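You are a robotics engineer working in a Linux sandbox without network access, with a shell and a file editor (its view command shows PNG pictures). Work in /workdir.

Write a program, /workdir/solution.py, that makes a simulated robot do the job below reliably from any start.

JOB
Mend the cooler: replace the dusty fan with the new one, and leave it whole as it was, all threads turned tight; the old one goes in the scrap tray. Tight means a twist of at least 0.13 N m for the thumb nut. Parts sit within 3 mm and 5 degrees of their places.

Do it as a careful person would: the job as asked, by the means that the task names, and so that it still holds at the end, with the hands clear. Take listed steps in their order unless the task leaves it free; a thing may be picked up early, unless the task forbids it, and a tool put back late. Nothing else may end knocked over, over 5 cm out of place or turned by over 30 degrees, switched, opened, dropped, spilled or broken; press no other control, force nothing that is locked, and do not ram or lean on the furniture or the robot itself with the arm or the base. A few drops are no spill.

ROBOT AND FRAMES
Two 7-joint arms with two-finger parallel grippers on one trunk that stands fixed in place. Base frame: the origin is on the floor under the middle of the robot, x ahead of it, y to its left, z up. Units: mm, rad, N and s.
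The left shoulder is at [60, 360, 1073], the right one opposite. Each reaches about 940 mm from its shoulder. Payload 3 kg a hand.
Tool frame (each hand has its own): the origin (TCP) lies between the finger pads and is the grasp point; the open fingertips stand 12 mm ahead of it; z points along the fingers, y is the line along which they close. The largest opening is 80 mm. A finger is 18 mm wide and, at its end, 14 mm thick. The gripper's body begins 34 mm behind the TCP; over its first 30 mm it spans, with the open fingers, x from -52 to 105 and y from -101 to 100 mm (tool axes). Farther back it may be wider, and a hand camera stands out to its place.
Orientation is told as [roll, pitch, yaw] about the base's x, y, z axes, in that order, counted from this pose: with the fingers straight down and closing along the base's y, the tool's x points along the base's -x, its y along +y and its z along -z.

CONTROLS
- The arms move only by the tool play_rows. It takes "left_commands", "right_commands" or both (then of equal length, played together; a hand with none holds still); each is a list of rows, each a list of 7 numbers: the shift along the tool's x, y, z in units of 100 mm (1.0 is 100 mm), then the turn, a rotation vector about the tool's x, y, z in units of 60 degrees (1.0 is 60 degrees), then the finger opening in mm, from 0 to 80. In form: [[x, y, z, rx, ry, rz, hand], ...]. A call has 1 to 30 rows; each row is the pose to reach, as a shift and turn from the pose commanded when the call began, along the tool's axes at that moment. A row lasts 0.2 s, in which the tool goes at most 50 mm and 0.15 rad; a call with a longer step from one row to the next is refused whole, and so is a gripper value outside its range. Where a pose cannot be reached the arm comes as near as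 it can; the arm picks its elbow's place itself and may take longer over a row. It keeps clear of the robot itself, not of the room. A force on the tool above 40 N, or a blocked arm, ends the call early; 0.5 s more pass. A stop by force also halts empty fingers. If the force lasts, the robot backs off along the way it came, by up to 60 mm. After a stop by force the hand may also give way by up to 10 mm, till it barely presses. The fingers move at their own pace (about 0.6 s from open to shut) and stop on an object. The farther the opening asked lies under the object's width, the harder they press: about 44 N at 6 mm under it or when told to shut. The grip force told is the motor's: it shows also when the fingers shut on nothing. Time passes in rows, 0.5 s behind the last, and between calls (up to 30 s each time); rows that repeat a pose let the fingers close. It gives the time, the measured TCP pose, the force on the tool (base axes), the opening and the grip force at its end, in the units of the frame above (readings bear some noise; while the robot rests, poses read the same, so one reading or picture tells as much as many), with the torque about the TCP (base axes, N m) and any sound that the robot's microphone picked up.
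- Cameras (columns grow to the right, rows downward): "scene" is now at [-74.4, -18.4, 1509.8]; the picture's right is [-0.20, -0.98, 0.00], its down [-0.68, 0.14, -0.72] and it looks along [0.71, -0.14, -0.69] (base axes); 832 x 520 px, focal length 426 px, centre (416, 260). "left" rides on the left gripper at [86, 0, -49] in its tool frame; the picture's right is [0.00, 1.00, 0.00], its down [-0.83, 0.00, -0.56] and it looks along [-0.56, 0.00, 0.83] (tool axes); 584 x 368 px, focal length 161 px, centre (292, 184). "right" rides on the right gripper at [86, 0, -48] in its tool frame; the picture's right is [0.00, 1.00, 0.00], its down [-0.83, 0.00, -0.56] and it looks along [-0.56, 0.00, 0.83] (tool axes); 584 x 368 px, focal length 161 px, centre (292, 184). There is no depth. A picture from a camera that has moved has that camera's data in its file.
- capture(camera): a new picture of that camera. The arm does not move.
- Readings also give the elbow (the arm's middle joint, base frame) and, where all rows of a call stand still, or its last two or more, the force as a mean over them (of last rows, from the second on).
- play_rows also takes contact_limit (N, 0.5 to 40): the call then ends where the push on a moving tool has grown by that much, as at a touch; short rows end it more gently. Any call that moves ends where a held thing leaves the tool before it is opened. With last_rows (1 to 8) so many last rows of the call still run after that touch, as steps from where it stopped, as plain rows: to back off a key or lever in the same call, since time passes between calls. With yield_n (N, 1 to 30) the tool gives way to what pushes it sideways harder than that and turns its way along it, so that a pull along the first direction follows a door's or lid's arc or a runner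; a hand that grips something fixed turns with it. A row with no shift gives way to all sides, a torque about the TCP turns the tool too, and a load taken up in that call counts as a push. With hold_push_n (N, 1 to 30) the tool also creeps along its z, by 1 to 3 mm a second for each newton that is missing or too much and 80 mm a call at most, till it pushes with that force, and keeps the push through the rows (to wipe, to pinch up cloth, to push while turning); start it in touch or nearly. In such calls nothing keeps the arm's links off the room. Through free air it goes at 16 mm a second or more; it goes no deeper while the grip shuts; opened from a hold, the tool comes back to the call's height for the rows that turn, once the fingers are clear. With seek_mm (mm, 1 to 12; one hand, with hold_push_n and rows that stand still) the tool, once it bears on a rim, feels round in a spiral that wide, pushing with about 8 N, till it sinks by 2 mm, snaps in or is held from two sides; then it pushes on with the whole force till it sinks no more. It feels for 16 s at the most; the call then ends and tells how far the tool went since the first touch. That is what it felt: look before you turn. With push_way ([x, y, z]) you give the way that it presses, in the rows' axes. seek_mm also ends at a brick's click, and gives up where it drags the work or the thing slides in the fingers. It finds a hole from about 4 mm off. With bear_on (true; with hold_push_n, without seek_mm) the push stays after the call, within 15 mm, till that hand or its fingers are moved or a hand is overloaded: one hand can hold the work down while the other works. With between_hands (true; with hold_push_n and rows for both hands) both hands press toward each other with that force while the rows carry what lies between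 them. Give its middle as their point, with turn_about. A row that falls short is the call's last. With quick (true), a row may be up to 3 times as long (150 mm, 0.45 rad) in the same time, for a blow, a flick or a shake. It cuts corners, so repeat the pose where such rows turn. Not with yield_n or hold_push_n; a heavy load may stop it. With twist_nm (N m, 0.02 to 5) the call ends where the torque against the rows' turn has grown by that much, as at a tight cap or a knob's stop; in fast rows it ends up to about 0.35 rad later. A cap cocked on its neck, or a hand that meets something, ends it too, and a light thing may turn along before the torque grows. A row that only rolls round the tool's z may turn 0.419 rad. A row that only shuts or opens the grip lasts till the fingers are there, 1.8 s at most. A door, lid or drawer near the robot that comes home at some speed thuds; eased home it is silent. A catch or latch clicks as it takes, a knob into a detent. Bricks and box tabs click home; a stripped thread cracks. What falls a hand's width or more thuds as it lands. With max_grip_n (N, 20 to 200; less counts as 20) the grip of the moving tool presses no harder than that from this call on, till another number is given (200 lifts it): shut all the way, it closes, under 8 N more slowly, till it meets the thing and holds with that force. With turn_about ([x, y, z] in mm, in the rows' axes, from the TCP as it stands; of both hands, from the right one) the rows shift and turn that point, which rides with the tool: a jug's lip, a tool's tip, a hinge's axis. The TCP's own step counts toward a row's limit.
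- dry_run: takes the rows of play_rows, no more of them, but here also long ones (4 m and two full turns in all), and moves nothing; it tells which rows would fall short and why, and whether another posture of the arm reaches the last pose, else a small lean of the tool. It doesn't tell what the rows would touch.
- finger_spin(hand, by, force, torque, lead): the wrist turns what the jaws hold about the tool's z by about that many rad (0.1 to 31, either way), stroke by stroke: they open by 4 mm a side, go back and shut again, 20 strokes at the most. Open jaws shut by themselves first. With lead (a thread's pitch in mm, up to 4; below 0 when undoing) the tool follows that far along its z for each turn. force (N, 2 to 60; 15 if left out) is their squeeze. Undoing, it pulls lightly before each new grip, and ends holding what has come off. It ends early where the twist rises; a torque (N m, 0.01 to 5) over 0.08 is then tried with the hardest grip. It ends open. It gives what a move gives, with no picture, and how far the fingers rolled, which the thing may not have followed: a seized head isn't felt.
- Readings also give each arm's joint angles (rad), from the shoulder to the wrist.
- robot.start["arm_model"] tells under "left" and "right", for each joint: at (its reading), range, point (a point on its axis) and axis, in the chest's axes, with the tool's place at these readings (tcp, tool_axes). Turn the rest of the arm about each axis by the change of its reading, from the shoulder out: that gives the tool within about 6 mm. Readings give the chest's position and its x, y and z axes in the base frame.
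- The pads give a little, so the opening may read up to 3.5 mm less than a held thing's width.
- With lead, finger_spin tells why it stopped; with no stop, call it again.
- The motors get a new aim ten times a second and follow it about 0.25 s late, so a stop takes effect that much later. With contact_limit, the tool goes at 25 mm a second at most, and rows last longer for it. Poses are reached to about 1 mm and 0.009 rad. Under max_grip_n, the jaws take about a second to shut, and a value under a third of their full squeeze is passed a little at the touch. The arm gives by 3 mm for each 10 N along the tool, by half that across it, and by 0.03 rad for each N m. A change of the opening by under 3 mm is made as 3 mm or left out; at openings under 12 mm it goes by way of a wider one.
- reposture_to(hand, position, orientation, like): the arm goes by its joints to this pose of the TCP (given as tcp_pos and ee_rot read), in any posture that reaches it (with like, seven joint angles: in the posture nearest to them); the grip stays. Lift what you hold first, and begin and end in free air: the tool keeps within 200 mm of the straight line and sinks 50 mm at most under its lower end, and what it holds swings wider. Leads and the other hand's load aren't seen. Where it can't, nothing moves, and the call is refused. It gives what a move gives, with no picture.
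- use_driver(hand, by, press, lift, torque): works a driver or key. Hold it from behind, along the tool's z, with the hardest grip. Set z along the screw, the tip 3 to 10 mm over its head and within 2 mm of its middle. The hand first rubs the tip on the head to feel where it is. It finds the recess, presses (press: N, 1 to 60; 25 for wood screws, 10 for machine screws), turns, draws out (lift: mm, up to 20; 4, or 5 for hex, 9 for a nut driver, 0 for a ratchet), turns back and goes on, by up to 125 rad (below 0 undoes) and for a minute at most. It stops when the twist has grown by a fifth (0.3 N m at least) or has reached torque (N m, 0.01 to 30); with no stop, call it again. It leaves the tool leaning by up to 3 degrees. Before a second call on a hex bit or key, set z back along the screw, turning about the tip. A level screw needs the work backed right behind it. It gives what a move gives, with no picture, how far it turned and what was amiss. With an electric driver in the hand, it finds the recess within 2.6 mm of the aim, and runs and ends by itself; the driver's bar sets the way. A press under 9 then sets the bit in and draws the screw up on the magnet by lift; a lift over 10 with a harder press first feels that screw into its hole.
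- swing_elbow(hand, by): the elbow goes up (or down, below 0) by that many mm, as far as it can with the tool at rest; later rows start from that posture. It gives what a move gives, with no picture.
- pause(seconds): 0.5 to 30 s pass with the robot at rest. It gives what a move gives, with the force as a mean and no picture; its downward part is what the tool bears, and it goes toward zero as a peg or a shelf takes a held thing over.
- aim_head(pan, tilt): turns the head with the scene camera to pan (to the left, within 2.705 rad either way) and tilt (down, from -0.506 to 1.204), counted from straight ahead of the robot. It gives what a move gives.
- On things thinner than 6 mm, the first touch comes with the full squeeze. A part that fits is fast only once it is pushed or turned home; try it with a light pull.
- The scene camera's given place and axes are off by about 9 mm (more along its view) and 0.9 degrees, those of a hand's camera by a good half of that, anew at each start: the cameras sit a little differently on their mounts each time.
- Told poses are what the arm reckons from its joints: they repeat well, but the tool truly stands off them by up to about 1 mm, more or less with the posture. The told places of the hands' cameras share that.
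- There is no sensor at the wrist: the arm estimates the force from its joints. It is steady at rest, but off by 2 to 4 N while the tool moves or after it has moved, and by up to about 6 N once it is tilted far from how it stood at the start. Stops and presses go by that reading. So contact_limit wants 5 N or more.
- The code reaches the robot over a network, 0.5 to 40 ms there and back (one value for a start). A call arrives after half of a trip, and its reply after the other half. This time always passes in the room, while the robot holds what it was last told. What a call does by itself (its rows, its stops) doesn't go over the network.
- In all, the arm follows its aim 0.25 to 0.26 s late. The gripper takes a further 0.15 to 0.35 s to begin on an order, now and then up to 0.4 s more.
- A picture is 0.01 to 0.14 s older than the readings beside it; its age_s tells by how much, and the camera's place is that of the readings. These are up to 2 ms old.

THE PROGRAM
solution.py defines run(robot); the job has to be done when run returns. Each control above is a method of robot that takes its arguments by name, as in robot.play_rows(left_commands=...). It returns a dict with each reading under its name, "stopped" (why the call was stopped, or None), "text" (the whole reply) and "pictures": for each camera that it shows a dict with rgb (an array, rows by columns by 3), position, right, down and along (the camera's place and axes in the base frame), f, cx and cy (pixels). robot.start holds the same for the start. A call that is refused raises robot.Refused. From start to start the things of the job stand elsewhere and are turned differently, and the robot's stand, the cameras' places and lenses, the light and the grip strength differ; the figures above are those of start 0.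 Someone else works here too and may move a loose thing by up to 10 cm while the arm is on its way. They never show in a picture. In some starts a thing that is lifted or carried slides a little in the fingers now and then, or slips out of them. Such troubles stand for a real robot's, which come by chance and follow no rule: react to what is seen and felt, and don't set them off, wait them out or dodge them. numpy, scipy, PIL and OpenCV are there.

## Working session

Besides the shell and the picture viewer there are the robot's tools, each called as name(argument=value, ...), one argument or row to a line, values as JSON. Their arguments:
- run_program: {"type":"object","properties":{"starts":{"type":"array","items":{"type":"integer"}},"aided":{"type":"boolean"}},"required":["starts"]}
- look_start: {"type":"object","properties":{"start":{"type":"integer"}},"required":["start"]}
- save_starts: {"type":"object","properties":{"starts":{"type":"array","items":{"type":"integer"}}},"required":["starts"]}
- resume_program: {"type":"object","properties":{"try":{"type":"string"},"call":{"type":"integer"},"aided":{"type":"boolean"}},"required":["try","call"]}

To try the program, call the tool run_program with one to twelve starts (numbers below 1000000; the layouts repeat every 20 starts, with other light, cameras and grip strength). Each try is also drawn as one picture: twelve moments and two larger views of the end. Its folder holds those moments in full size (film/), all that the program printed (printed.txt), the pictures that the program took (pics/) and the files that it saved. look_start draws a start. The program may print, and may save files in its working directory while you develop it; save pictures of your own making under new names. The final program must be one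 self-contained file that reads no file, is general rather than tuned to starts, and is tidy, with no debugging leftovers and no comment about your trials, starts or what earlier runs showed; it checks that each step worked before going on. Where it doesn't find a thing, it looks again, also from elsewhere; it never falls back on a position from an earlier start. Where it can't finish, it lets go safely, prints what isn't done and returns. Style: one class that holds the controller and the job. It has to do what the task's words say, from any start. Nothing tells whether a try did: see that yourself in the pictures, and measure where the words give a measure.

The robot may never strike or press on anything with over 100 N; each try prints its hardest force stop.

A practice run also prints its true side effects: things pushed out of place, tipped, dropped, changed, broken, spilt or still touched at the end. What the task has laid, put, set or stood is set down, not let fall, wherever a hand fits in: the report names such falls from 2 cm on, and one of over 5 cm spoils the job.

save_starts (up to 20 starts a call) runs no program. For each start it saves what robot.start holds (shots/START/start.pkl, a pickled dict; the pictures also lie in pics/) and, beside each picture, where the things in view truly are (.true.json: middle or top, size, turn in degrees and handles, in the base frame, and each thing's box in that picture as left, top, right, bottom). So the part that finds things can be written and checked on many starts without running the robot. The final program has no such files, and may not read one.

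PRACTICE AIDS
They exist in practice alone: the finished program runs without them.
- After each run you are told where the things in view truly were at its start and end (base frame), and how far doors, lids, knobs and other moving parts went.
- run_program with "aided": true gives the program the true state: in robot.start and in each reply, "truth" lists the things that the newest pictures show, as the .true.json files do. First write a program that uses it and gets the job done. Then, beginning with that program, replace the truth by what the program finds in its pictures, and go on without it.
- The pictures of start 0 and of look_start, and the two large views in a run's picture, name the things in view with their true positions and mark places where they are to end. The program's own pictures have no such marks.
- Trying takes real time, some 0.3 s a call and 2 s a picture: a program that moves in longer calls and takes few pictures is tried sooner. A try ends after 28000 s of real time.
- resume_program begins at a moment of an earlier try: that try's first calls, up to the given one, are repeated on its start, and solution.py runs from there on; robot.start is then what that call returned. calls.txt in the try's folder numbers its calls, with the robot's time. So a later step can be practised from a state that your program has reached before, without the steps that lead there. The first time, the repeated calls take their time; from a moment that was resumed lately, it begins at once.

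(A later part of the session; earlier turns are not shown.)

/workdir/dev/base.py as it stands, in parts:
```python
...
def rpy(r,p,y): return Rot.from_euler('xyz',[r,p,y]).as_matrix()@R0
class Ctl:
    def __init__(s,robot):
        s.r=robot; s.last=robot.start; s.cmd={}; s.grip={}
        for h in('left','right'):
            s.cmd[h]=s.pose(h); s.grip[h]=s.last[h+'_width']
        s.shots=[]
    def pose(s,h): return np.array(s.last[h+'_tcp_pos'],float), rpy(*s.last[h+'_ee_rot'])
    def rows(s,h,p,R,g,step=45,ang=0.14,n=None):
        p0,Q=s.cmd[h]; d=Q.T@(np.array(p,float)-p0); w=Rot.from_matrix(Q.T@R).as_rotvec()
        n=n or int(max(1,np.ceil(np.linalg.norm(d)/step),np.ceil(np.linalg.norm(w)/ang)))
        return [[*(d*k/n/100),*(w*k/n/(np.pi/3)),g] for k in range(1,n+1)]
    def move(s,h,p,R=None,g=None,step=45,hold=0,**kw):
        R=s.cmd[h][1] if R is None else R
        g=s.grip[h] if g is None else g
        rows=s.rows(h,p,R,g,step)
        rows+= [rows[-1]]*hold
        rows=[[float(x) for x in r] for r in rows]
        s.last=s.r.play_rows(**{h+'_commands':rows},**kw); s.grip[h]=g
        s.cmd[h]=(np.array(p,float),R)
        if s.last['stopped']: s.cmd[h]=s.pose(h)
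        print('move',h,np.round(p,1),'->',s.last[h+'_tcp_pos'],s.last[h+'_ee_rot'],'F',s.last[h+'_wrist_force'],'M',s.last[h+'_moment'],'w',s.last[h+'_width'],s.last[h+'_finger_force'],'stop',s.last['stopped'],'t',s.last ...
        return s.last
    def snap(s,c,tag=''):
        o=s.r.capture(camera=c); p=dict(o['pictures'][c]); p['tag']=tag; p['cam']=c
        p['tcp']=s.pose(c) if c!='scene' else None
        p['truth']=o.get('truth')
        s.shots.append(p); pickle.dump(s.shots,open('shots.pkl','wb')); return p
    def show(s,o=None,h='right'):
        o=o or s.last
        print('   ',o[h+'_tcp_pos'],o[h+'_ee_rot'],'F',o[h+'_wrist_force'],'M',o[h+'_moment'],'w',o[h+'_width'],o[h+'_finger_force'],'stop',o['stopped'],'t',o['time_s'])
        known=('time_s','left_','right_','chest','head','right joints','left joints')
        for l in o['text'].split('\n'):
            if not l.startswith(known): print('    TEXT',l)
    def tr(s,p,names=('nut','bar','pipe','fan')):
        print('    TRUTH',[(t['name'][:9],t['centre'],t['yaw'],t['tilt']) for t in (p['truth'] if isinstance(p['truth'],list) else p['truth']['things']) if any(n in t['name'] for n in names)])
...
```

run_program(
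  starts=[1],
  aided=true,
)

```text
start 1: the program ran to its end; ended at 116 s after 70 calls; force stops 0; side effects: none; picture: runs/004_start1/film.png
truly, at the start (base frame, mm): new fan middle [463.0, 60.0, 746.0], turned -150.0 degrees; copper heat pipe middle [548.0, -131.0, 762.0], turned -90.0 degrees; clamp bar middle [540.0, -78.0, 777.0], turned -90.0 degrees; thumb nut middle [540.0, -48.0, 781.0], turned -90.0 degrees; thumb nut middle [540.0, -108.0, 781.0], turned -90.0 degrees; dusty fan middle [504.0, -172.0, 760.0], turned -90.0 degrees; scrap tray top [547.0, -345.0, 744.0], turned -90.0 degrees; scrap tray middle [547.0, -345.0, 751.0], turned -90.0 degrees; leaflet middle [766.0, -172.0, 873.0], turned -88.0 degrees; rubber foot middle [407.0, 265.0, 746.0], turned -95.0 degrees; rubber foot middle [467.0, 265.0, 746.0], turned -81.0 degrees; plug block middle [537.0, 265.0, 750.0], turned -82.0 degrees; battery cover middle [487.0, 345.0, 750.0], turned 2.0 degrees
truly, at the end (base frame, mm): new fan middle [463.0, 60.0, 746.0], turned -150.0 degrees; copper heat pipe middle [548.0, -131.0, 762.0], turned -90.0 degrees; clamp bar middle [540.0, -78.0, 777.0], turned -90.0 degrees; thumb nut middle [540.0, -48.0, 782.0], turned -60.0 degrees; thumb nut middle [540.0, -108.0, 781.0], turned -90.0 degrees; dusty fan middle [504.0, -172.0, 760.0], turned -90.0 degrees; scrap tray top [547.0, -345.0, 744.0], turned -90.0 degrees; leaflet middle [766.0, -172.0, 873.0], turned -88.0 degrees; scrap tray middle [547.0, -345.0, 751.0], turned -90.0 degrees; plug block middle [537.0, 265.0, 750.0], turned -82.0 degrees; rubber foot middle [467.0, 265.0, 746.0], turned -81.0 degrees; battery cover middle [487.0, 345.0, 750.0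], turned 2.0 degrees; battery cell middle [395.0, 450.0, 753.0], turned -180.0 degrees; rubber foot middle [407.0, 265.0, 746.0], turned -95.0 degrees; protection board middle [442.0, 550.0, 753.0], turned -90.0 degrees; cell holder middle [403.0, 550.0, 745.0], turned -90.0 degrees
.1] -> [539.8, -47.9, 788.7] [-0.002, -0.004, -1.854] F [-0.4, -0.5, 1.6] M [-0.05, 0.03, -0.01] w 17.4 25.9 stop None t 92.4 []
    [539.8, -47.9, 788.7] [-0.002, -0.004, -1.854] F [-0.4, -0.5, 1.6] M [-0.05, 0.03, -0.01] w 17.4 25.9 stop None t 92.4
move right [540.  -48.  789.2] -> [540.4, -47.7, 788.7] [0.0, -0.002, -0.867] F [0.8, 0.7, 1.9] M [-0.27, 0.12, -0.01] w 17.4 25.9 stop None t 94.9 []
    [540.4, -47.7, 788.7] [0.0, -0.002, -0.867] F [0.8, 0.7, 1.9] M [-0.27, 0.12, -0.01] w 17.4 25.9 stop None t 94.9
move right [540.  -48.  789.2] -> [540.4, -47.7, 788.7] [0.0, -0.002, -0.867] F [0.4, 0.5, 1.7] M [-0.26, 0.12, -0.02] w 26.3 0.1 stop None t 96.0 []
move right [540.  -48.  789.2] -> [540.3, -47.9, 788.6] [0.0, -0.004, -2.274] F [-0.2, -0.2, 1.3] M [-0.06, 0.03, 0.0] w 26.3 0.0 stop None t 98.5 []
    TRUTH [('new fan', [463.0, 60.0, 746.0], -150.0, 0), ('copper he', [548.0, -131.0, 762.0], -90.0, 0), ('clamp bar', [540.0, -78.0, 777.0], -90.0, 0), ('thumb nut', [540.0, -48.0, 782.0], -171.0, 0), ('thumb nut', [540.0, -108.0, 781.0], -90.0, 0), ('dusty fan', [504.0, -172.0, 760.0], -90.0, 0)]
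real 83.00683331489563
move right [540.  -48.  789.2] -> [540.1, -47.8, 788.7] [0.002, 0.0, -1.566] F [-1.2, -0.9, 0.7] M [0.01, 0.13, -0.08] w 26.3 0.1 stop None t 100.1 []
spin {'by': -0.5, 'lead': -0.7, 'force': 15}
    [540.0, -48.0, 788.7] [0.002, 0.0, -1.071] F [0.2, -0.5, 1.5] M [-0.07, 0.13, 0.02] w 28.3 0.1 stop None t 105.8
    TEXT fingers rolled: -0.506
    TEXT strokes: 1
    TRUTH [('new fan', [463.0, 60.0, 746.0], -150.0, 0), ('copper he', [548.0, -131.0, 762.0], -90.0, 0), ('clamp bar', [540.0, -78.0, 777.0], -90.0, 0), ('thumb nut', [540.0, -48.0, 782.0], -138.0, 0), ('thumb nut', [540.0, -108.0, 781.0], -90.0, 0), ('dusty fan', [504.0, -172.0, 760.0], -90.0, 0)]
move right [540.  -48.  789.2] -> [540.4, -48.0, 789.1] [0.002, -0.003, -2.276] F [-0.3, -0.2, 0.5] M [-0.06, 0.12, 0.01] w 28.3 0.1 stop None t 108.2 []
spin {'by': -1.4, 'lead': -0.7, 'force': 15}
    [540.4, -47.7, 789.6] [0.0, 0.0, -0.874] F [-0.4, 0.7, 1.5] M [-0.05, 0.19, -0.07] w 28.1 0.0 stop None t 115.9
    TEXT fingers rolled: -1.396
    TEXT strokes: 2
    TRUTH [('new fan', [463.0, 60.0, 746.0], -150.0, 0), ('copper he', [548.0, -131.0, 762.0], -90.0, 0), ('clamp bar', [540.0, -78.0, 777.0], -90.0, 0), ('thumb nut', [540.0, -48.0, 782.0], -60.0, 0), ('thumb nut', [540.0, -108.0, 781.0], -90.0, 0), ('dusty fan', [504.0, -172.0, 760.0], -90.0, 0)]
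real 95.6935863494873
```

```bash
cd /workdir; sed -e "s/('new fan[^)]*), //; s/('copper[^)]*), //; s/, ('dusty[^)]*)//" runs/004_start1/printed.txt | grep -v '^    \[' | cut -c1-200
```

```text
move left [ 400  350 1080] -> [400.2, 350.5, 1080.2] [-0.005, 0.002, 0.0] F [-2.1, 0.4, 0.7] M [-0.03, -0.35, -0.17] w 79.9 0.0 stop None t 2.0 []
move right [540 -48 900] -> [539.8, -50.3, 899.6] [0.0, -0.002, -2.267] F [-0.7, -0.2, 1.2] M [0.07, 0.17, 0.01] w 30.2 0.1 stop None t 7.3 []
move right [540 -48 810] -> [540.4, -48.2, 809.6] [0.0, -0.002, -2.269] F [-0.3, 2.1, 1.2] M [-0.3, -0.04, 0.03] w 30.2 0.0 stop None t 9.0 []
move right [540 -48 788] -> [539.3, -47.9, 787.9] [0.0, -0.002, -2.269] F [-0.9, 0.4, 1.7] M [-0.11, -0.05, 0.07] w 30.2 0.1 stop None t 10.1 []
    TRUTH [('clamp bar', [540.0, -78.0, 777.0], -90.0, 0), ('thumb nut', [540.0, -48.0, 781.0], -90.0, 0), ('thumb nut', [540.0, -108.0, 781.0], -90.0, 0)]
move right [540 -48 788] -> [539.1, -47.8, 787.9] [0.0, -0.002, -2.269] F [-4.2, 0.3, 2.4] M [-0.16, -0.09, 0.08] w 16.9 28.1 stop None t 12.1 []
move right [540. -48. 788.] -> [539.2, -47.9, 788.0] [0.0, -0.002, -2.129] F [-4.1, 0.2, 3.0] M [-0.12, 0.07, 0.08] w 16.9 28.4 stop None t 13.4 []
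    TRUTH [('clamp bar', [540.0, -78.0, 777.0], -90.0, 0), ('thumb nut', [540.0, -48.0, 781.0], -82.0, 0), ('thumb nut', [540.0, -108.0, 781.0], -90.0, 0)]
move right [540. -48. 788.] -> [539.5, -48.0, 788.0] [-0.002, -0.002, -1.854] F [-1.5, 0.4, 0.8] M [-0.12, -0.1, 0.08] w 16.9 28.8 stop None t 14.7 []
    TRUTH [('clamp bar', [540.0, -78.0, 777.0], -90.0, 0), ('thumb nut', [540.0, -48.0, 781.0], -66.0, 0), ('thumb nut', [540.0, -108.0, 781.0], -90.0, 0)]
move right [540.  -48.  788.2] -> [540.6, -47.8, 788.2] [0.002, 0.0, -0.868] F [3.5, 2.0, 0.1] M [-0.13, 0.07, 0.06] w 16.9 28.4 stop None t 17.2 []
    TRUTH [('clamp bar', [540.0, -78.0, 777.0], -90.0, 0), ('thumb nut', [540.0, -48.0, 781.0], -9.0, 0), ('thumb nut', [540.0, -108.0, 781.0], -90.0, 0)]
move right [540.  -48.  788.2] -> [540.6, -47.8, 788.2] [0.002, 0.0, -0.869] F [0.6, 1.5, 0.1] M [-0.12, 0.1, 0.05] w 25.9 0.0 stop None t 18.6 []
move right [540.  -48.  788.2] -> [539.9, -47.9, 787.9] [-0.002, -0.002, -2.274] F [-0.6, -0.3, 0.6] M [-0.03, -0.05, -0.01] w 25.9 0.0 stop None t 21.1 []
real 12.506381034851074
move right [540.  -48.  788.2] -> [539.7, -47.5, 787.9] [-0.002, -0.002, -2.273] F [-0.6, 0.2, 0.7] M [-0.08, -0.04, -0.02] w 17.2 26.2 stop None t 23.4 []
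move right [540.  -48.  788.2] -> [539.8, -47.6, 787.9] [-0.002, -0.002, -2.13] F [0.4, 0.6, -0.2] M [-0.16, 0.06, -0.04] w 17.2 25.9 stop None t 24.7 []
    TRUTH [('clamp bar', [540.0, -78.0, 777.0], -90.0, 0), ('thumb nut', [540.0, -48.0, 781.0], -1.0, 0), ('thumb nut', [540.0, -108.0, 781.0], -90.0, 0)]
move right [540.  -48.  788.2] -> [540.0, -47.6, 788.0] [-0.002, 0.0, -1.846] F [0.2, 1.5, 1.9] M [-0.17, 0.09, -0.08] w 17.2 25.9 stop None t 26.0 []
    TRUTH [('clamp bar', [540.0, -78.0, 777.0], -90.0, 0), ('thumb nut', [540.0, -48.0, 781.0], 15.0, 0), ('thumb nut', [540.0, -108.0, 781.0], -90.0, 0)]
move right [540.  -48.  788.3] -> [540.4, -47.5, 788.1] [0.0, 0.002, -0.871] F [-2.0, 1.1, 0.5] M [-0.1, -0.01, 0.02] w 17.2 25.9 stop None t 28.5 []
    TRUTH [('clamp bar', [540.0, -78.0, 777.0], -90.0, 0), ('thumb nut', [540.0, -48.0, 781.0], 71.0, 0), ('thumb nut', [540.0, -108.0, 781.0], -90.0, 0)]
move right [540.  -48.  788.3] -> [540.4, -47.5, 788.1] [0.0, 0.002, -0.871] F [-0.7, 0.8, 0.4] M [-0.03, 0.13, 0.01] w 26.2 0.2 stop None t 29.7 []
move right [540.  -48.  788.3] -> [540.2, -48.4, 788.0] [0.0, -0.004, -2.271] F [-0.7, 0.6, 0.6] M [-0.13, 0.05, -0.08] w 26.2 0.1 stop None t 32.2 []
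    TRUTH [('clamp bar', [540.0, -78.0, 777.0], -90.0, 0), ('thumb nut', [540.0, -48.0, 781.0], 71.0, 0), ('thumb nut', [540.0, -108.0, 781.0], -90.0, 0)]
real 24.229900598526
move right [540.  -48.  788.3] -> [539.7, -47.4, 788.2] [-0.002, -0.004, -2.267] F [0.6, 3.1, 1.3] M [-0.08, 0.15, -0.06] w 16.9 25.3 stop None t 34.4 []
move right [540.  -48.  788.3] -> [539.7, -47.5, 788.3] [-0.002, -0.002, -2.128] F [0.0, 3.8, -0.5] M [-0.2, 0.17, -0.07] w 16.9 26.0 stop None t 35.8 []
move right [540.  -48.  788.3] -> [539.8, -47.5, 788.3] [0.0, 0.0, -1.852] F [0.3, 0.6, 2.0] M [-0.06, 0.01, -0.11] w 16.9 25.4 stop None t 37.1 []
move right [540.  -48.  788.4] -> [540.1, -47.5, 788.5] [0.002, 0.003, -0.869] F [0.4, 2.4, 1.3] M [-0.05, 0.14, -0.03] w 16.9 25.7 stop None t 39.6 []
move right [540.  -48.  788.4] -> [540.2, -48.4, 788.6] [0.002, 0.003, -0.869] F [-1.5, 0.2, 1.7] M [-0.13, 0.06, 0.0] w 25.9 0.1 stop None t 41.0 []
move right [540.  -48.  788.4] -> [540.3, -48.3, 788.6] [0.0, 0.0, -2.274] F [-0.3, -0.9, 0.8] M [0.04, 0.18, 0.1] w 25.9 0.1 stop None t 43.5 []
real 35.3808479309082
move right [540.  -48.  788.4] -> [539.5, -47.6, 788.3] [-0.001, -0.002, -2.276] F [-3.9, -0.6, 2.1] M [0.06, 0.2, 0.12] w 16.9 25.5 stop None t 45.5 []
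move right [540.  -48.  788.5] -> [539.6, -47.7, 788.3] [-0.002, -0.002, -2.134] F [0.9, 0.8, 2.0] M [-0.07, 0.07, 0.06] w 16.9 25.9 stop None t 46.9 []
move right [540.  -48.  788.5] -> [539.8, -47.8, 788.4] [-0.002, 0.0, -1.85] F [1.1, 1.4, 1.3] M [-0.23, 0.12, -0.09] w 16.9 25.4 stop None t 48.2 []
move right [540.  -48.  788.6] -> [540.5, -47.6, 788.6] [0.0, 0.0, -0.87] F [-0.3, -0.1, 2.2] M [-0.11, 0.08, 0.06] w 16.9 25.4 stop None t 50.7 []
move right [540.  -48.  788.6] -> [540.4, -47.6, 788.6] [0.0, 0.0, -0.87] F [-0.1, 0.1, 1.8] M [-0.15, 0.14, 0.03] w 25.9 0.1 stop None t 51.8 []
move right [540.  -48.  788.6] -> [540.2, -47.7, 788.4] [0.0, -0.002, -2.274] F [-0.3, 1.1, 0.1] M [-0.13, -0.01, 0.0] w 25.9 0.0 stop None t 54.3 []
    TRUTH [('clamp bar', [540.0, -78.0, 777.0], -90.0, 0), ('thumb nut', [540.0, -48.0, 782.0], -129.0, 0), ('thumb nut', [540.0, -108.0, 781.0], -90.0, 0)]
real 46.52196431159973
move right [540.  -48.  788.6] -> [539.9, -47.2, 788.6] [-0.002, -0.002, -2.273] F [0.0, 4.0, 0.4] M [-0.08, -0.02, -0.03] w 17.2 25.3 stop None t 56.4 []
move right [540.  -48.  788.6] -> [539.9, -47.3, 788.6] [-0.002, 0.0, -2.131] F [-0.3, 3.4, 1.5] M [0.01, 0.03, 0.16] w 17.2 25.4 stop None t 57.7 []
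move right [540.  -48.  788.6] -> [540.0, -47.3, 788.7] [0.0, 0.002, -1.852] F [0.2, 3.5, 1.3] M [-0.09, 0.17, 0.09] w 17.2 26.0 stop None t 59.0 []
move right [540.  -48.  788.7] -> [540.3, -47.3, 788.8] [0.002, 0.005, -0.867] F [0.6, 2.8, 1.0] M [-0.11, 0.03, -0.1] w 17.2 25.9 stop None t 61.5 []
move right [540.  -48.  788.7] -> [540.4, -48.5, 788.2] [-0.002, 0.0, -0.874] F [-0.1, 0.1, 2.3] M [-0.08, 0.11, -0.1] w 26.2 0.0 stop None t 62.7 []
move right [540.  -48.  788.7] -> [540.1, -48.2, 788.2] [-0.002, -0.003, -2.277] F [-0.9, 0.1, 0.7] M [-0.16, -0.05, -0.06] w 26.2 0.0 stop None t 65.2 []
real 55.546865940093994
move right [540.  -48.  788.7] -> [539.6, -47.5, 788.6] [-0.002, 0.004, -2.267] F [-1.2, 0.1, 0.8] M [-0.11, -0.14, -0.01] w 16.9 25.7 stop None t 67.4 []
move right [540.  -48.  788.8] -> [539.7, -47.5, 788.7] [-0.002, 0.003, -2.133] F [0.1, 0.3, 1.1] M [-0.06, 0.06, -0.03] w 16.9 25.9 stop None t 68.7 []
move right [540.  -48.  788.8] -> [539.8, -47.6, 788.8] [-0.002, 0.004, -1.848] F [0.2, 0.5, 1.3] M [-0.09, 0.07, -0.04] w 16.9 25.8 stop None t 70.0 []
move right [540.  -48.  788.9] -> [540.2, -47.5, 788.8] [0.0, 0.0, -0.871] F [-0.2, 0.2, 1.2] M [-0.06, 0.09, 0.06] w 16.9 26.1 stop None t 72.5 []
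move right [540.  -48.  788.9] -> [540.2, -47.5, 788.8] [0.0, 0.0, -0.871] F [0.1, 0.3, 1.2] M [-0.07, 0.12, 0.06] w 25.9 0.1 stop None t 74.0 []
move right [540.  -48.  788.9] -> [540.1, -48.5, 788.7] [-0.002, -0.003, -2.273] F [-0.3, 1.1, 1.8] M [-0.16, 0.09, -0.03] w 25.9 0.1 stop None t 76.5 []
    TRUTH [('clamp bar', [540.0, -78.0, 777.0], -90.0, 0), ('thumb nut', [540.0, -48.0, 782.0], 28.0, 0), ('thumb nut', [540.0, -108.0, 781.0], -90.0, 0)]
real 66.53780317306519
move right [540.  -48.  788.9] -> [539.7, -47.5, 788.5] [-0.002, -0.003, -2.271] F [-0.4, 1.8, 1.1] M [-0.15, 0.03, -0.04] w 17.1 26.0 stop None t 78.8 []
move right [540.  -48.  788.9] -> [539.7, -47.6, 788.5] [-0.002, -0.004, -2.131] F [-0.5, 0.0, 0.9] M [0.13, -0.08, -0.11] w 17.1 25.9 stop None t 80.1 []
move right [540.  -48.  788.9] -> [539.8, -47.6, 788.6] [-0.002, -0.002, -1.848] F [-0.2, 0.0, 1.5] M [-0.02, 0.11, 0.01] w 17.1 25.6 stop None t 81.4 []
move right [540. -48. 789.] -> [540.3, -47.4, 788.6] [0.0, 0.0, -0.871] F [0.5, 0.9, 2.1] M [-0.28, 0.09, 0.04] w 17.1 25.8 stop None t 83.9 []
move right [540. -48. 789.] -> [540.3, -47.5, 788.6] [0.0, 0.0, -0.871] F [0.2, 0.9, 1.9] M [-0.35, 0.09, 0.04] w 26.0 0.1 stop None t 85.0 []
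move right [540. -48. 789.] -> [540.1, -48.1, 788.7] [0.0, -0.004, -2.272] F [0.6, 0.1, 2.0] M [-0.19, 0.17, -0.02] w 26.0 0.0 stop None t 87.5 []
real 74.40192914009094
move right [540. -48. 789.] -> [539.6, -47.8, 788.6] [-0.002, -0.005, -2.27] F [-3.2, 0.1, 2.4] M [-0.14, 0.13, -0.02] w 17.4 25.7 stop None t 89.8 []
move right [540.  -48.  789.1] -> [539.6, -47.8, 788.7] [-0.002, -0.004, -2.131] F [-0.5, 0.9, 2.1] M [-0.07, 0.02, 0.04] w 17.4 25.6 stop None t 91.1 []
move right [540.  -48.  789.1] -> [539.8, -47.9, 788.7] [-0.002, -0.004, -1.854] F [-0.4, -0.5, 1.6] M [-0.05, 0.03, -0.01] w 17.4 25.9 stop None t 92.4 []
move right [540.  -48.  789.2] -> [540.4, -47.7, 788.7] [0.0, -0.002, -0.867] F [0.8, 0.7, 1.9] M [-0.27, 0.12, -0.01] w 17.4 25.9 stop None t 94.9 []
move right [540.  -48.  789.2] -> [540.4, -47.7, 788.7] [0.0, -0.002, -0.867] F [0.4, 0.5, 1.7] M [-0.26, 0.12, -0.02] w 26.3 0.1 stop None t 96.0 []
move right [540.  -48.  789.2] -> [540.3, -47.9, 788.6] [0.0, -0.004, -2.274] F [-0.2, -0.2, 1.3] M [-0.06, 0.03, 0.0] w 26.3 0.0 stop None t 98.5 []
    TRUTH [('clamp bar', [540.0, -78.0, 777.0], -90.0, 0), ('thumb nut', [540.0, -48.0, 782.0], -171.0, 0), ('thumb nut', [540.0, -108.0, 781.0], -90.0, 0)]
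real 83.00683331489563
move right [540.  -48.  789.2] -> [540.1, -47.8, 788.7] [0.002, 0.0, -1.566] F [-1.2, -0.9, 0.7] M [0.01, 0.13, -0.08] w 26.3 0.1 stop None t 100.1 []
spin {'by': -0.5, 'lead': -0.7, 'force': 15}
    TEXT fingers rolled: -0.506
    TEXT strokes: 1
    TRUTH [('clamp bar', [540.0, -78.0, 777.0], -90.0, 0), ('thumb nut', [540.0, -48.0, 782.0], -138.0, 0), ('thumb nut', [540.0, -108.0, 781.0], -90.0, 0)]
move right [540.  -48.  789.2] -> [540.4, -48.0, 789.1] [0.002, -0.003, -2.276] F [-0.3, -0.2, 0.5] M [-0.06, 0.12, 0.01] w 28.3 0.1 stop None t 108.2 []
spin {'by': -1.4, 'lead': -0.7, 'force': 15}
    TEXT fingers rolled: -1.396
    TEXT strokes: 2
    TRUTH [('clamp bar', [540.0, -78.0, 777.0], -90.0, 0), ('thumb nut', [540.0, -48.0, 782.0], -60.0, 0), ('thumb nut', [540.0, -108.0, 781.0], -90.0, 0)]
real 95.6935863494873
```

```bash
cd /workdir; python3 - <<'EOF'
s=open('dev/base.py').read()
s=s.replace("        print('move',h","        if s.verbose: print('move',h").replace("        s.shots=[]","        s.shots=[]; s.verbose=False")
s=s.replace("def move(s,h,p,R=None,g=None,step=45,hold=0,**kw):","def move(s,h,p,R=None,g=None,step=45,hold=0,ang=0.14,**kw):").replace("rows=s.rows(h,p,R,g,step)","rows=s.rows(h,p,R,g,step,ang)")
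s+='''
    def path(s,h,pts,**kw):
        p0,Q=s.cmd[h]; rows=[]
        for p,R,g in pts:
            rows.append([float(x) for x in (*(Q.T@(np.array(p,float)-p0)/100),*(Rot.from_matrix(Q.T@R).as_rotvec()/(np.pi/3)),g)])
        s.last=s.r.play_rows(**{h+'_commands':rows},**kw); s.grip[h]=g; s.cmd[h]=(np.array(p,float),R)
        if s.last['stopped']: s.cmd[h]=s.pose(h)
        return s.last
'''
open('dev/base.py','w').write(s)
EOF
cat dev/base.py > solution.py; cat >> solution.py <<'EOF'
import time
def run(robot):
    c=Ctl(robot); H='right'
    c.move('left',[400,350,1080],rpy(0,0,0))
    a,b=-1.571-0.75,-1.571+0.75
    c.move(H,[540,-48,900],rpy(0,0,a),g=27)
    c.move(H,[540,-48,810])
    z=788
    c.move(H,[540,-48,z],hold=2); c.tr(c.snap(H),['nut'])
    t0=time.time()
    for k in range(60):
        P=lambda dz:[540,-48,z+dz]
        pts=[(P(0),rpy(0,0,a),0)]+[(P(0),rpy(0,0,a+(b-a)*q/4),0) for q in (1,2,3,4)]+[(P(3),rpy(0,0,b),0)]*3
        c.path(H,pts,max_grip_n=30); print(k,round(z,2),end=''); c.show()
        if k%4==3: c.tr(c.snap(H),['nut'])
        if c.last['right_tcp_pos'][2]>z+2.3 and abs(c.last['right_wrist_force'][2])<3.5: break
        z+=.17
        pts=[(P(0),rpy(0,0,b),0),(P(0),rpy(0,0,b),26)]+[(P(0),rpy(0,0,b+(a-b)*q/4),26) for q in (1,2,3,4)]
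        c.path(H,pts)
    c.tr(c.snap(H),['nut'])
    c.move(H,[540,-48,z+8],step=2,contact_limit=8); c.show(); c.tr(c.snap(H),['nut'])
    c.move(H,[540,-48,z+25],step=5,contact_limit=8); c.show(); c.tr(c.snap(H),['nut'])
    print('real',time.time()-t0)
EOF
```

```text
(no output)
```

run_program(
  starts=[1],
  aided=true,
)

```text
start 1: the program ran to its end; ended at 39 s after 22 calls; force stops 0; side effects: clamp bar is still touched; thumb nut is still touched; picture: runs/005_start1/film.png
truly, at the start (base frame, mm): new fan middle [463.0, 60.0, 746.0], turned -150.0 degrees; copper heat pipe middle [548.0, -131.0, 762.0], turned -90.0 degrees; clamp bar middle [540.0, -78.0, 777.0], turned -90.0 degrees; thumb nut middle [540.0, -48.0, 781.0], turned -90.0 degrees; thumb nut middle [540.0, -108.0, 781.0], turned -90.0 degrees; dusty fan middle [504.0, -172.0, 760.0], turned -90.0 degrees; scrap tray top [547.0, -345.0, 744.0], turned -90.0 degrees; scrap tray middle [547.0, -345.0, 751.0], turned -90.0 degrees; leaflet middle [766.0, -172.0, 873.0], turned -88.0 degrees; rubber foot middle [407.0, 265.0, 746.0], turned -95.0 degrees; rubber foot middle [467.0, 265.0, 746.0], turned -81.0 degrees; plug block middle [537.0, 265.0, 750.0], turned -82.0 degrees; battery cover middle [487.0, 345.0, 750.0], turned 2.0 degrees
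truly, at the end (base frame, mm): new fan middle [463.0, 60.0, 746.0], turned -150.0 degrees; copper heat pipe middle [548.0, -131.0, 762.0], turned -90.0 degrees; clamp bar middle [540.0, -78.0, 777.0], turned -91.0 degrees; thumb nut middle [540.0, -48.0, 782.0], turned 16.0 degrees; thumb nut middle [540.0, -108.0, 781.0], turned -81.0 degrees; dusty fan middle [504.0, -172.0, 760.0], turned -90.0 degrees; scrap tray top [547.0, -345.0, 744.0], turned -90.0 degrees; leaflet middle [766.0, -172.0, 873.0], turned -88.0 degrees; scrap tray middle [547.0, -345.0, 751.0], turned -90.0 degrees; plug block middle [537.0, 265.0, 750.0], turned -82.0 degrees; rubber foot middle [467.0, 265.0, 746.0], turned -81.0 degrees; battery cover middle [487.0, 345.0, 750.0], turned 2.0 degrees; battery cell middle [395.0, 450.0, 753.0], turned -180.0 degrees; rubber foot middle [407.0, 265.0, 746.0], turned -95.0 degrees; protection board middle [442.0, 550.0, 753.0], turned -90.0 degrees; cell holder middle [403.0, 550.0, 745.0], turned -90.0 degrees
    TRUTH [('thumb nut', [540.0, -48.0, 781.0], -90.0, 0), ('thumb nut', [540.0, -108.0, 781.0], -90.0, 0)]
0 788    [542.3, -49.7, 791.1] [0.005, 0.004, -0.78] F [12.2, 11.4, -6.1] M [-0.31, 0.07, -0.34] w 16.9 28.3 stop None t 12.8
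1 788.17    [542.6, -50.1, 791.6] [0.002, 0.002, -0.783] F [11.8, 11.8, -6.2] M [0.01, -0.08, -0.17] w 17.1 28.8 stop None t 17.6
2 788.34    [542.6, -49.7, 791.7] [0.005, 0.002, -0.78] F [12.7, 10.8, -6.1] M [0.02, 0.07, -0.18] w 16.9 26.0 stop None t 22.4
3 788.51    [542.6, -49.7, 791.7] [0.004, 0.002, -0.778] F [8.8, 10.1, -5.1] M [-0.16, 0.13, -0.14] w 17.2 26.0 stop None t 27.2
    TRUTH [('thumb nut', [540.0, -48.0, 782.0], -133.0, 0), ('thumb nut', [540.0, -108.0, 781.0], -85.0, 0)]
4 788.68    [542.4, -49.6, 792.6] [0.005, 0.004, -0.778] F [8.8, 11.4, -4.7] M [-0.25, 0.05, -0.03] w 16.9 29.5 stop None t 31.9
5 788.85    [542.6, -50.0, 792.8] [0.007, 0.003, -0.78] F [9.1, 10.2, -3.1] M [-0.25, 0.05, -0.34] w 17.2 25.4 stop None t 36.5
    TRUTH [('thumb nut', [540.0, -48.0, 782.0], 16.0, 0), ('thumb nut', [540.0, -108.0, 781.0], -81.0, 0)]
    [542.6, -49.9, 792.8] [0.007, 0.004, -0.784] F [0.2, 1.9, 2.3] M [-0.26, 0.05, -0.29] w 17.2 26.0 stop stopped in row 3 (right hand): the force on the tool changed by as much as was asked; the commanded pose now lies on the row's line, as far along as the tool got t 37.6
    TEXT stopped in row 3 (right hand): the force on the tool changed by as much as was asked; the commanded pose now lies on the row's line, as far along as the tool got
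    TRUTH [('thumb nut', [540.0, -48.0, 782.0], 16.0, 0), ('thumb nut', [540.0, -108.0, 781.0], -81.0, 0)]
    [542.6, -49.9, 792.8] [0.007, 0.004, -0.784] F [0.1, 0.8, 2.1] M [-0.22, 0.08, -0.3] w 17.2 25.5 stop stopped in row 2 (right hand): the force on the tool changed by as much as was asked; the commanded pose now lies on the row's line, as far along as the tool got t 38.6
    TEXT stopped in row 2 (right hand): the force on the tool changed by as much as was asked; the commanded pose now lies on the row's line, as far along as the tool got
    TRUTH [('thumb nut', [540.0, -48.0, 782.0], 16.0, 0), ('thumb nut', [540.0, -108.0, 781.0], -81.0, 0)]
real 36.798786640167236
```

```bash
cd /workdir; cut -c1-150 runs/005_start1/printed.txt | head -40
```

```text
    TRUTH [('thumb nut', [540.0, -48.0, 781.0], -90.0, 0), ('thumb nut', [540.0, -108.0, 781.0], -90.0, 0)]
0 788    [542.3, -49.7, 791.1] [0.005, 0.004, -0.78] F [12.2, 11.4, -6.1] M [-0.31, 0.07, -0.34] w 16.9 28.3 stop None t 12.8
1 788.17    [542.6, -50.1, 791.6] [0.002, 0.002, -0.783] F [11.8, 11.8, -6.2] M [0.01, -0.08, -0.17] w 17.1 28.8 stop None t 17.6
2 788.34    [542.6, -49.7, 791.7] [0.005, 0.002, -0.78] F [12.7, 10.8, -6.1] M [0.02, 0.07, -0.18] w 16.9 26.0 stop None t 22.4
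3 788.51    [542.6, -49.7, 791.7] [0.004, 0.002, -0.778] F [8.8, 10.1, -5.1] M [-0.16, 0.13, -0.14] w 17.2 26.0 stop None t 27.2
    TRUTH [('thumb nut', [540.0, -48.0, 782.0], -133.0, 0), ('thumb nut', [540.0, -108.0, 781.0], -85.0, 0)]
4 788.68    [542.4, -49.6, 792.6] [0.005, 0.004, -0.778] F [8.8, 11.4, -4.7] M [-0.25, 0.05, -0.03] w 16.9 29.5 stop None t 31.9
5 788.85    [542.6, -50.0, 792.8] [0.007, 0.003, -0.78] F [9.1, 10.2, -3.1] M [-0.25, 0.05, -0.34] w 17.2 25.4 stop None t 36.5
    TRUTH [('thumb nut', [540.0, -48.0, 782.0], 16.0, 0), ('thumb nut', [540.0, -108.0, 781.0], -81.0, 0)]
    [542.6, -49.9, 792.8] [0.007, 0.004, -0.784] F [0.2, 1.9, 2.3] M [-0.26, 0.05, -0.29] w 17.2 26.0 stop stopped in row 3 (right hand): the force on
    TEXT stopped in row 3 (right hand): the force on the tool changed by as much as was asked; the commanded pose now lies on the row's line, as far a
    TRUTH [('thumb nut', [540.0, -48.0, 782.0], 16.0, 0), ('thumb nut', [540.0, -108.0, 781.0], -81.0, 0)]
    [542.6, -49.9, 792.8] [0.007, 0.004, -0.784] F [0.1, 0.8, 2.1] M [-0.22, 0.08, -0.3] w 17.2 25.5 stop stopped in row 2 (right hand): the force on 
    TEXT stopped in row 2 (right hand): the force on the tool changed by as much as was asked; the commanded pose now lies on the row's line, as far a
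    TRUTH [('thumb nut', [540.0, -48.0, 782.0], 16.0, 0), ('thumb nut', [540.0, -108.0, 781.0], -81.0, 0)]
real 36.798786640167236
```

```bash
cd /workdir; cat dev/base.py > solution.py; cat >> solution.py <<'EOF'
import time
def run(robot):
    c=Ctl(robot); H='right'
    c.move('left',[400,350,1080],rpy(0,0,0))
    a,b=-1.571-0.6,-1.571+0.6
    c.move(H,[540,-48,900],rpy(0,0,a),g=27)
    z=810
    c.move(H,[540,-48,z],hold=2); c.show()
    P=lambda dz:[540,-48,z+dz]
    for n in (3,4,6):
        c.path(H,[(P(0),rpy(0,0,a+(b-a)*q/n),27) for q in range(1,n+1)]); c.show()
        c.path(H,[(P(0),rpy(0,0,b),27)]*2); c.show()
        c.path(H,[(P(0),rpy(0,0,b+(a-b)*q/n),27) for q in range(1,n+1)]); c.show()
    z=788
    c.move(H,[540,-48,z],hold=2); c.tr(c.snap(H),['nut'])
    t0=time.time()
    for k in range(70):
        pts=[(P(0),rpy(0,0,a),0)]+[(P(0),rpy(0,0,a+(b-a)*q/4),0) for q in (1,2,3,4)]+[(P(2.5),rpy(0,0,b),0)]*2
        c.path(H,pts,max_grip_n=30); print(k,round(z,2),end=''); c.show()
        if k%4==3: c.tr(c.snap(H),['nut'])
        if c.last['right_tcp_pos'][2]>z+2.0 and c.last['right_wrist_force'][2]>-2: break
        z+=.7*1.2/6.28
        pts=[(P(0),rpy(0,0,b),0),(P(0),rpy(0,0,b),26)]+[(P(0),rpy(0,0,b+(a-b)*q/4),26) for q in (1,2,3,4)]
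        c.path(H,pts)
    c.tr(c.snap(H),['nut'])
    c.move(H,[540,-48,z+8],step=2,contact_limit=8); c.show(); c.tr(c.snap(H),['nut'])
    c.move(H,[540,-48,z+25],step=5,contact_limit=8); c.show(); c.tr(c.snap(H),['nut'])
    print('real',time.time()-t0)
EOF
```

```text
(no output)
```

run_program(
  starts=[1],
  aided=true,
)

```text
start 1: the program ran to its end; ended at 340 s after 176 calls; force stops 0; side effects: none; picture: runs/006_start1/film.png
truly, at the start (base frame, mm): new fan middle [463.0, 60.0, 746.0], turned -150.0 degrees; copper heat pipe middle [548.0, -131.0, 762.0], turned -90.0 degrees; clamp bar middle [540.0, -78.0, 777.0], turned -90.0 degrees; thumb nut middle [540.0, -48.0, 781.0], turned -90.0 degrees; thumb nut middle [540.0, -108.0, 781.0], turned -90.0 degrees; dusty fan middle [504.0, -172.0, 760.0], turned -90.0 degrees; scrap tray top [547.0, -345.0, 744.0], turned -90.0 degrees; scrap tray middle [547.0, -345.0, 751.0], turned -90.0 degrees; leaflet middle [766.0, -172.0, 873.0], turned -88.0 degrees; rubber foot middle [407.0, 265.0, 746.0], turned -95.0 degrees; rubber foot middle [467.0, 265.0, 746.0], turned -81.0 degrees; plug block middle [537.0, 265.0, 750.0], turned -82.0 degrees; battery cover middle [487.0, 345.0, 750.0], turned 2.0 degrees
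truly, at the end (base frame, mm): new fan middle [463.0, 60.0, 746.0], turned -150.0 degrees; copper heat pipe middle [548.0, -131.0, 762.0], turned -90.0 degrees; clamp bar middle [540.0, -78.0, 777.0], turned -90.0 degrees; thumb nut middle [540.0, -48.0, 785.0], turned 58.0 degrees; thumb nut middle [540.0, -108.0, 781.0], turned -90.0 degrees; dusty fan middle [504.0, -172.0, 760.0], turned -90.0 degrees; scrap tray top [547.0, -345.0, 744.0], turned -90.0 degrees; leaflet middle [766.0, -172.0, 873.0], turned -88.0 degrees; scrap tray middle [547.0, -345.0, 751.0], turned -90.0 degrees; plug block middle [537.0, 265.0, 750.0], turned -82.0 degrees; rubber foot middle [467.0, 265.0, 746.0], turned -81.0 degrees; battery cover middle [487.0, 345.0, 750.0], turned 2.0 degrees; battery cell middle [395.0, 450.0, 753.0], turned -180.0 degrees; rubber foot middle [407.0, 265.0, 746.0], turned -95.0 degrees; protection board middle [442.0, 550.0, 753.0], turned -90.0 degrees; cell holder middle [403.0, 550.0, 745.0], turned -90.0 degrees
0.1, -0.8] M [-0.1, 0.18, -0.02] w 17.2 26.4 stop None t 280.7
58 795.76    [540.0, -47.8, 796.0] [-0.002, -0.003, -0.97] F [0.2, 0.0, 0.6] M [-0.12, 0.24, -0.16] w 17.1 29.4 stop None t 285.4
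59 795.89    [540.3, -48.2, 796.7] [0.002, 0.003, -0.97] F [0.8, 0.3, 1.4] M [-0.21, 0.11, -0.12] w 16.9 26.0 stop None t 289.6
    TRUTH [('thumb nut', [540.0, -48.0, 788.0], 80.0, 0), ('thumb nut', [540.0, -108.0, 781.0], -90.0, 0)]
60 796.03    [539.9, -47.9, 796.8] [0.002, 0.004, -0.976] F [0.7, 0.3, 0.6] M [-0.15, 0.1, -0.15] w 17.1 26.2 stop None t 294.1
61 796.16    [540.3, -48.2, 796.9] [0.0, 0.0, -0.969] F [0.2, 0.1, 0.8] M [-0.09, 0.2, -0.09] w 17.1 26.5 stop None t 298.9
62 796.29    [540.1, -48.0, 796.3] [0.002, 0.002, -0.97] F [0.0, 0.9, 0.4] M [-0.02, 0.11, -0.08] w 16.9 26.1 stop None t 303.6
63 796.43    [540.3, -48.1, 796.7] [0.004, 0.002, -0.974] F [0.5, 0.4, 0.4] M [-0.11, 0.06, 0.0] w 16.9 26.1 stop None t 308.0
    TRUTH [('thumb nut', [540.0, -48.0, 787.0], -2.0, 0), ('thumb nut', [540.0, -108.0, 781.0], -90.0, 0)]
64 796.56    [539.9, -48.0, 796.6] [0.004, 0.002, -0.97] F [1.5, -0.3, 0.3] M [-0.22, 0.2, -0.08] w 17.1 25.7 stop None t 312.6
65 796.69    [540.2, -48.3, 796.7] [0.003, 0.001, -0.971] F [0.8, 0.0, 0.3] M [-0.09, 0.15, -0.14] w 16.9 26.6 stop None t 317.1
66 796.83    [540.4, -47.4, 796.9] [0.004, 0.001, -0.974] F [0.4, 0.9, 0.8] M [-0.19, 0.23, -0.16] w 17.1 25.8 stop None t 321.7
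67 796.96    [540.1, -47.7, 796.7] [0.003, 0.002, -0.976] F [1.0, 1.0, 1.8] M [-0.21, 0.12, -0.1] w 17.1 26.0 stop None t 326.4
    TRUTH [('thumb nut', [540.0, -48.0, 787.0], -80.0, 0), ('thumb nut', [540.0, -108.0, 781.0], -90.0, 0)]
68 797.1    [540.1, -47.8, 797.3] [0.005, 0.002, -0.969] F [0.8, 0.7, 1.8] M [-0.17, 0.24, -0.23] w 16.9 25.7 stop None t 330.6
69 797.23    [540.2, -47.9, 797.1] [0.002, 0.002, -0.969] F [0.4, 0.6, -0.1] M [-0.13, 0.14, -0.17] w 16.9 29.0 stop None t 335.0
    TRUTH [('thumb nut', [540.0, -48.0, 785.0], 58.0, 0), ('thumb nut', [540.0, -108.0, 781.0], -90.0, 0)]
    [539.9, -48.2, 803.0] [0.002, 0.0, -2.169] F [0.6, 0.8, 0.9] M [-0.25, 0.25, -0.12] w 26.0 0.0 stop None t 338.3
    TRUTH [('thumb nut', [540.0, -48.0, 785.0], 58.0, 0), ('thumb nut', [540.0, -108.0, 781.0], -90.0, 0)]
    [540.0, -48.2, 820.6] [0.001, 0.0, -2.171] F [0.6, 0.3, 2.0] M [-0.17, 0.25, -0.12] w 26.0 0.0 stop None t 339.6
    TRUTH [('thumb nut', [540.0, -48.0, 785.0], 58.0, 0), ('thumb nut', [540.0, -108.0, 781.0], -90.0, 0)]
real 238.2653887271881
```

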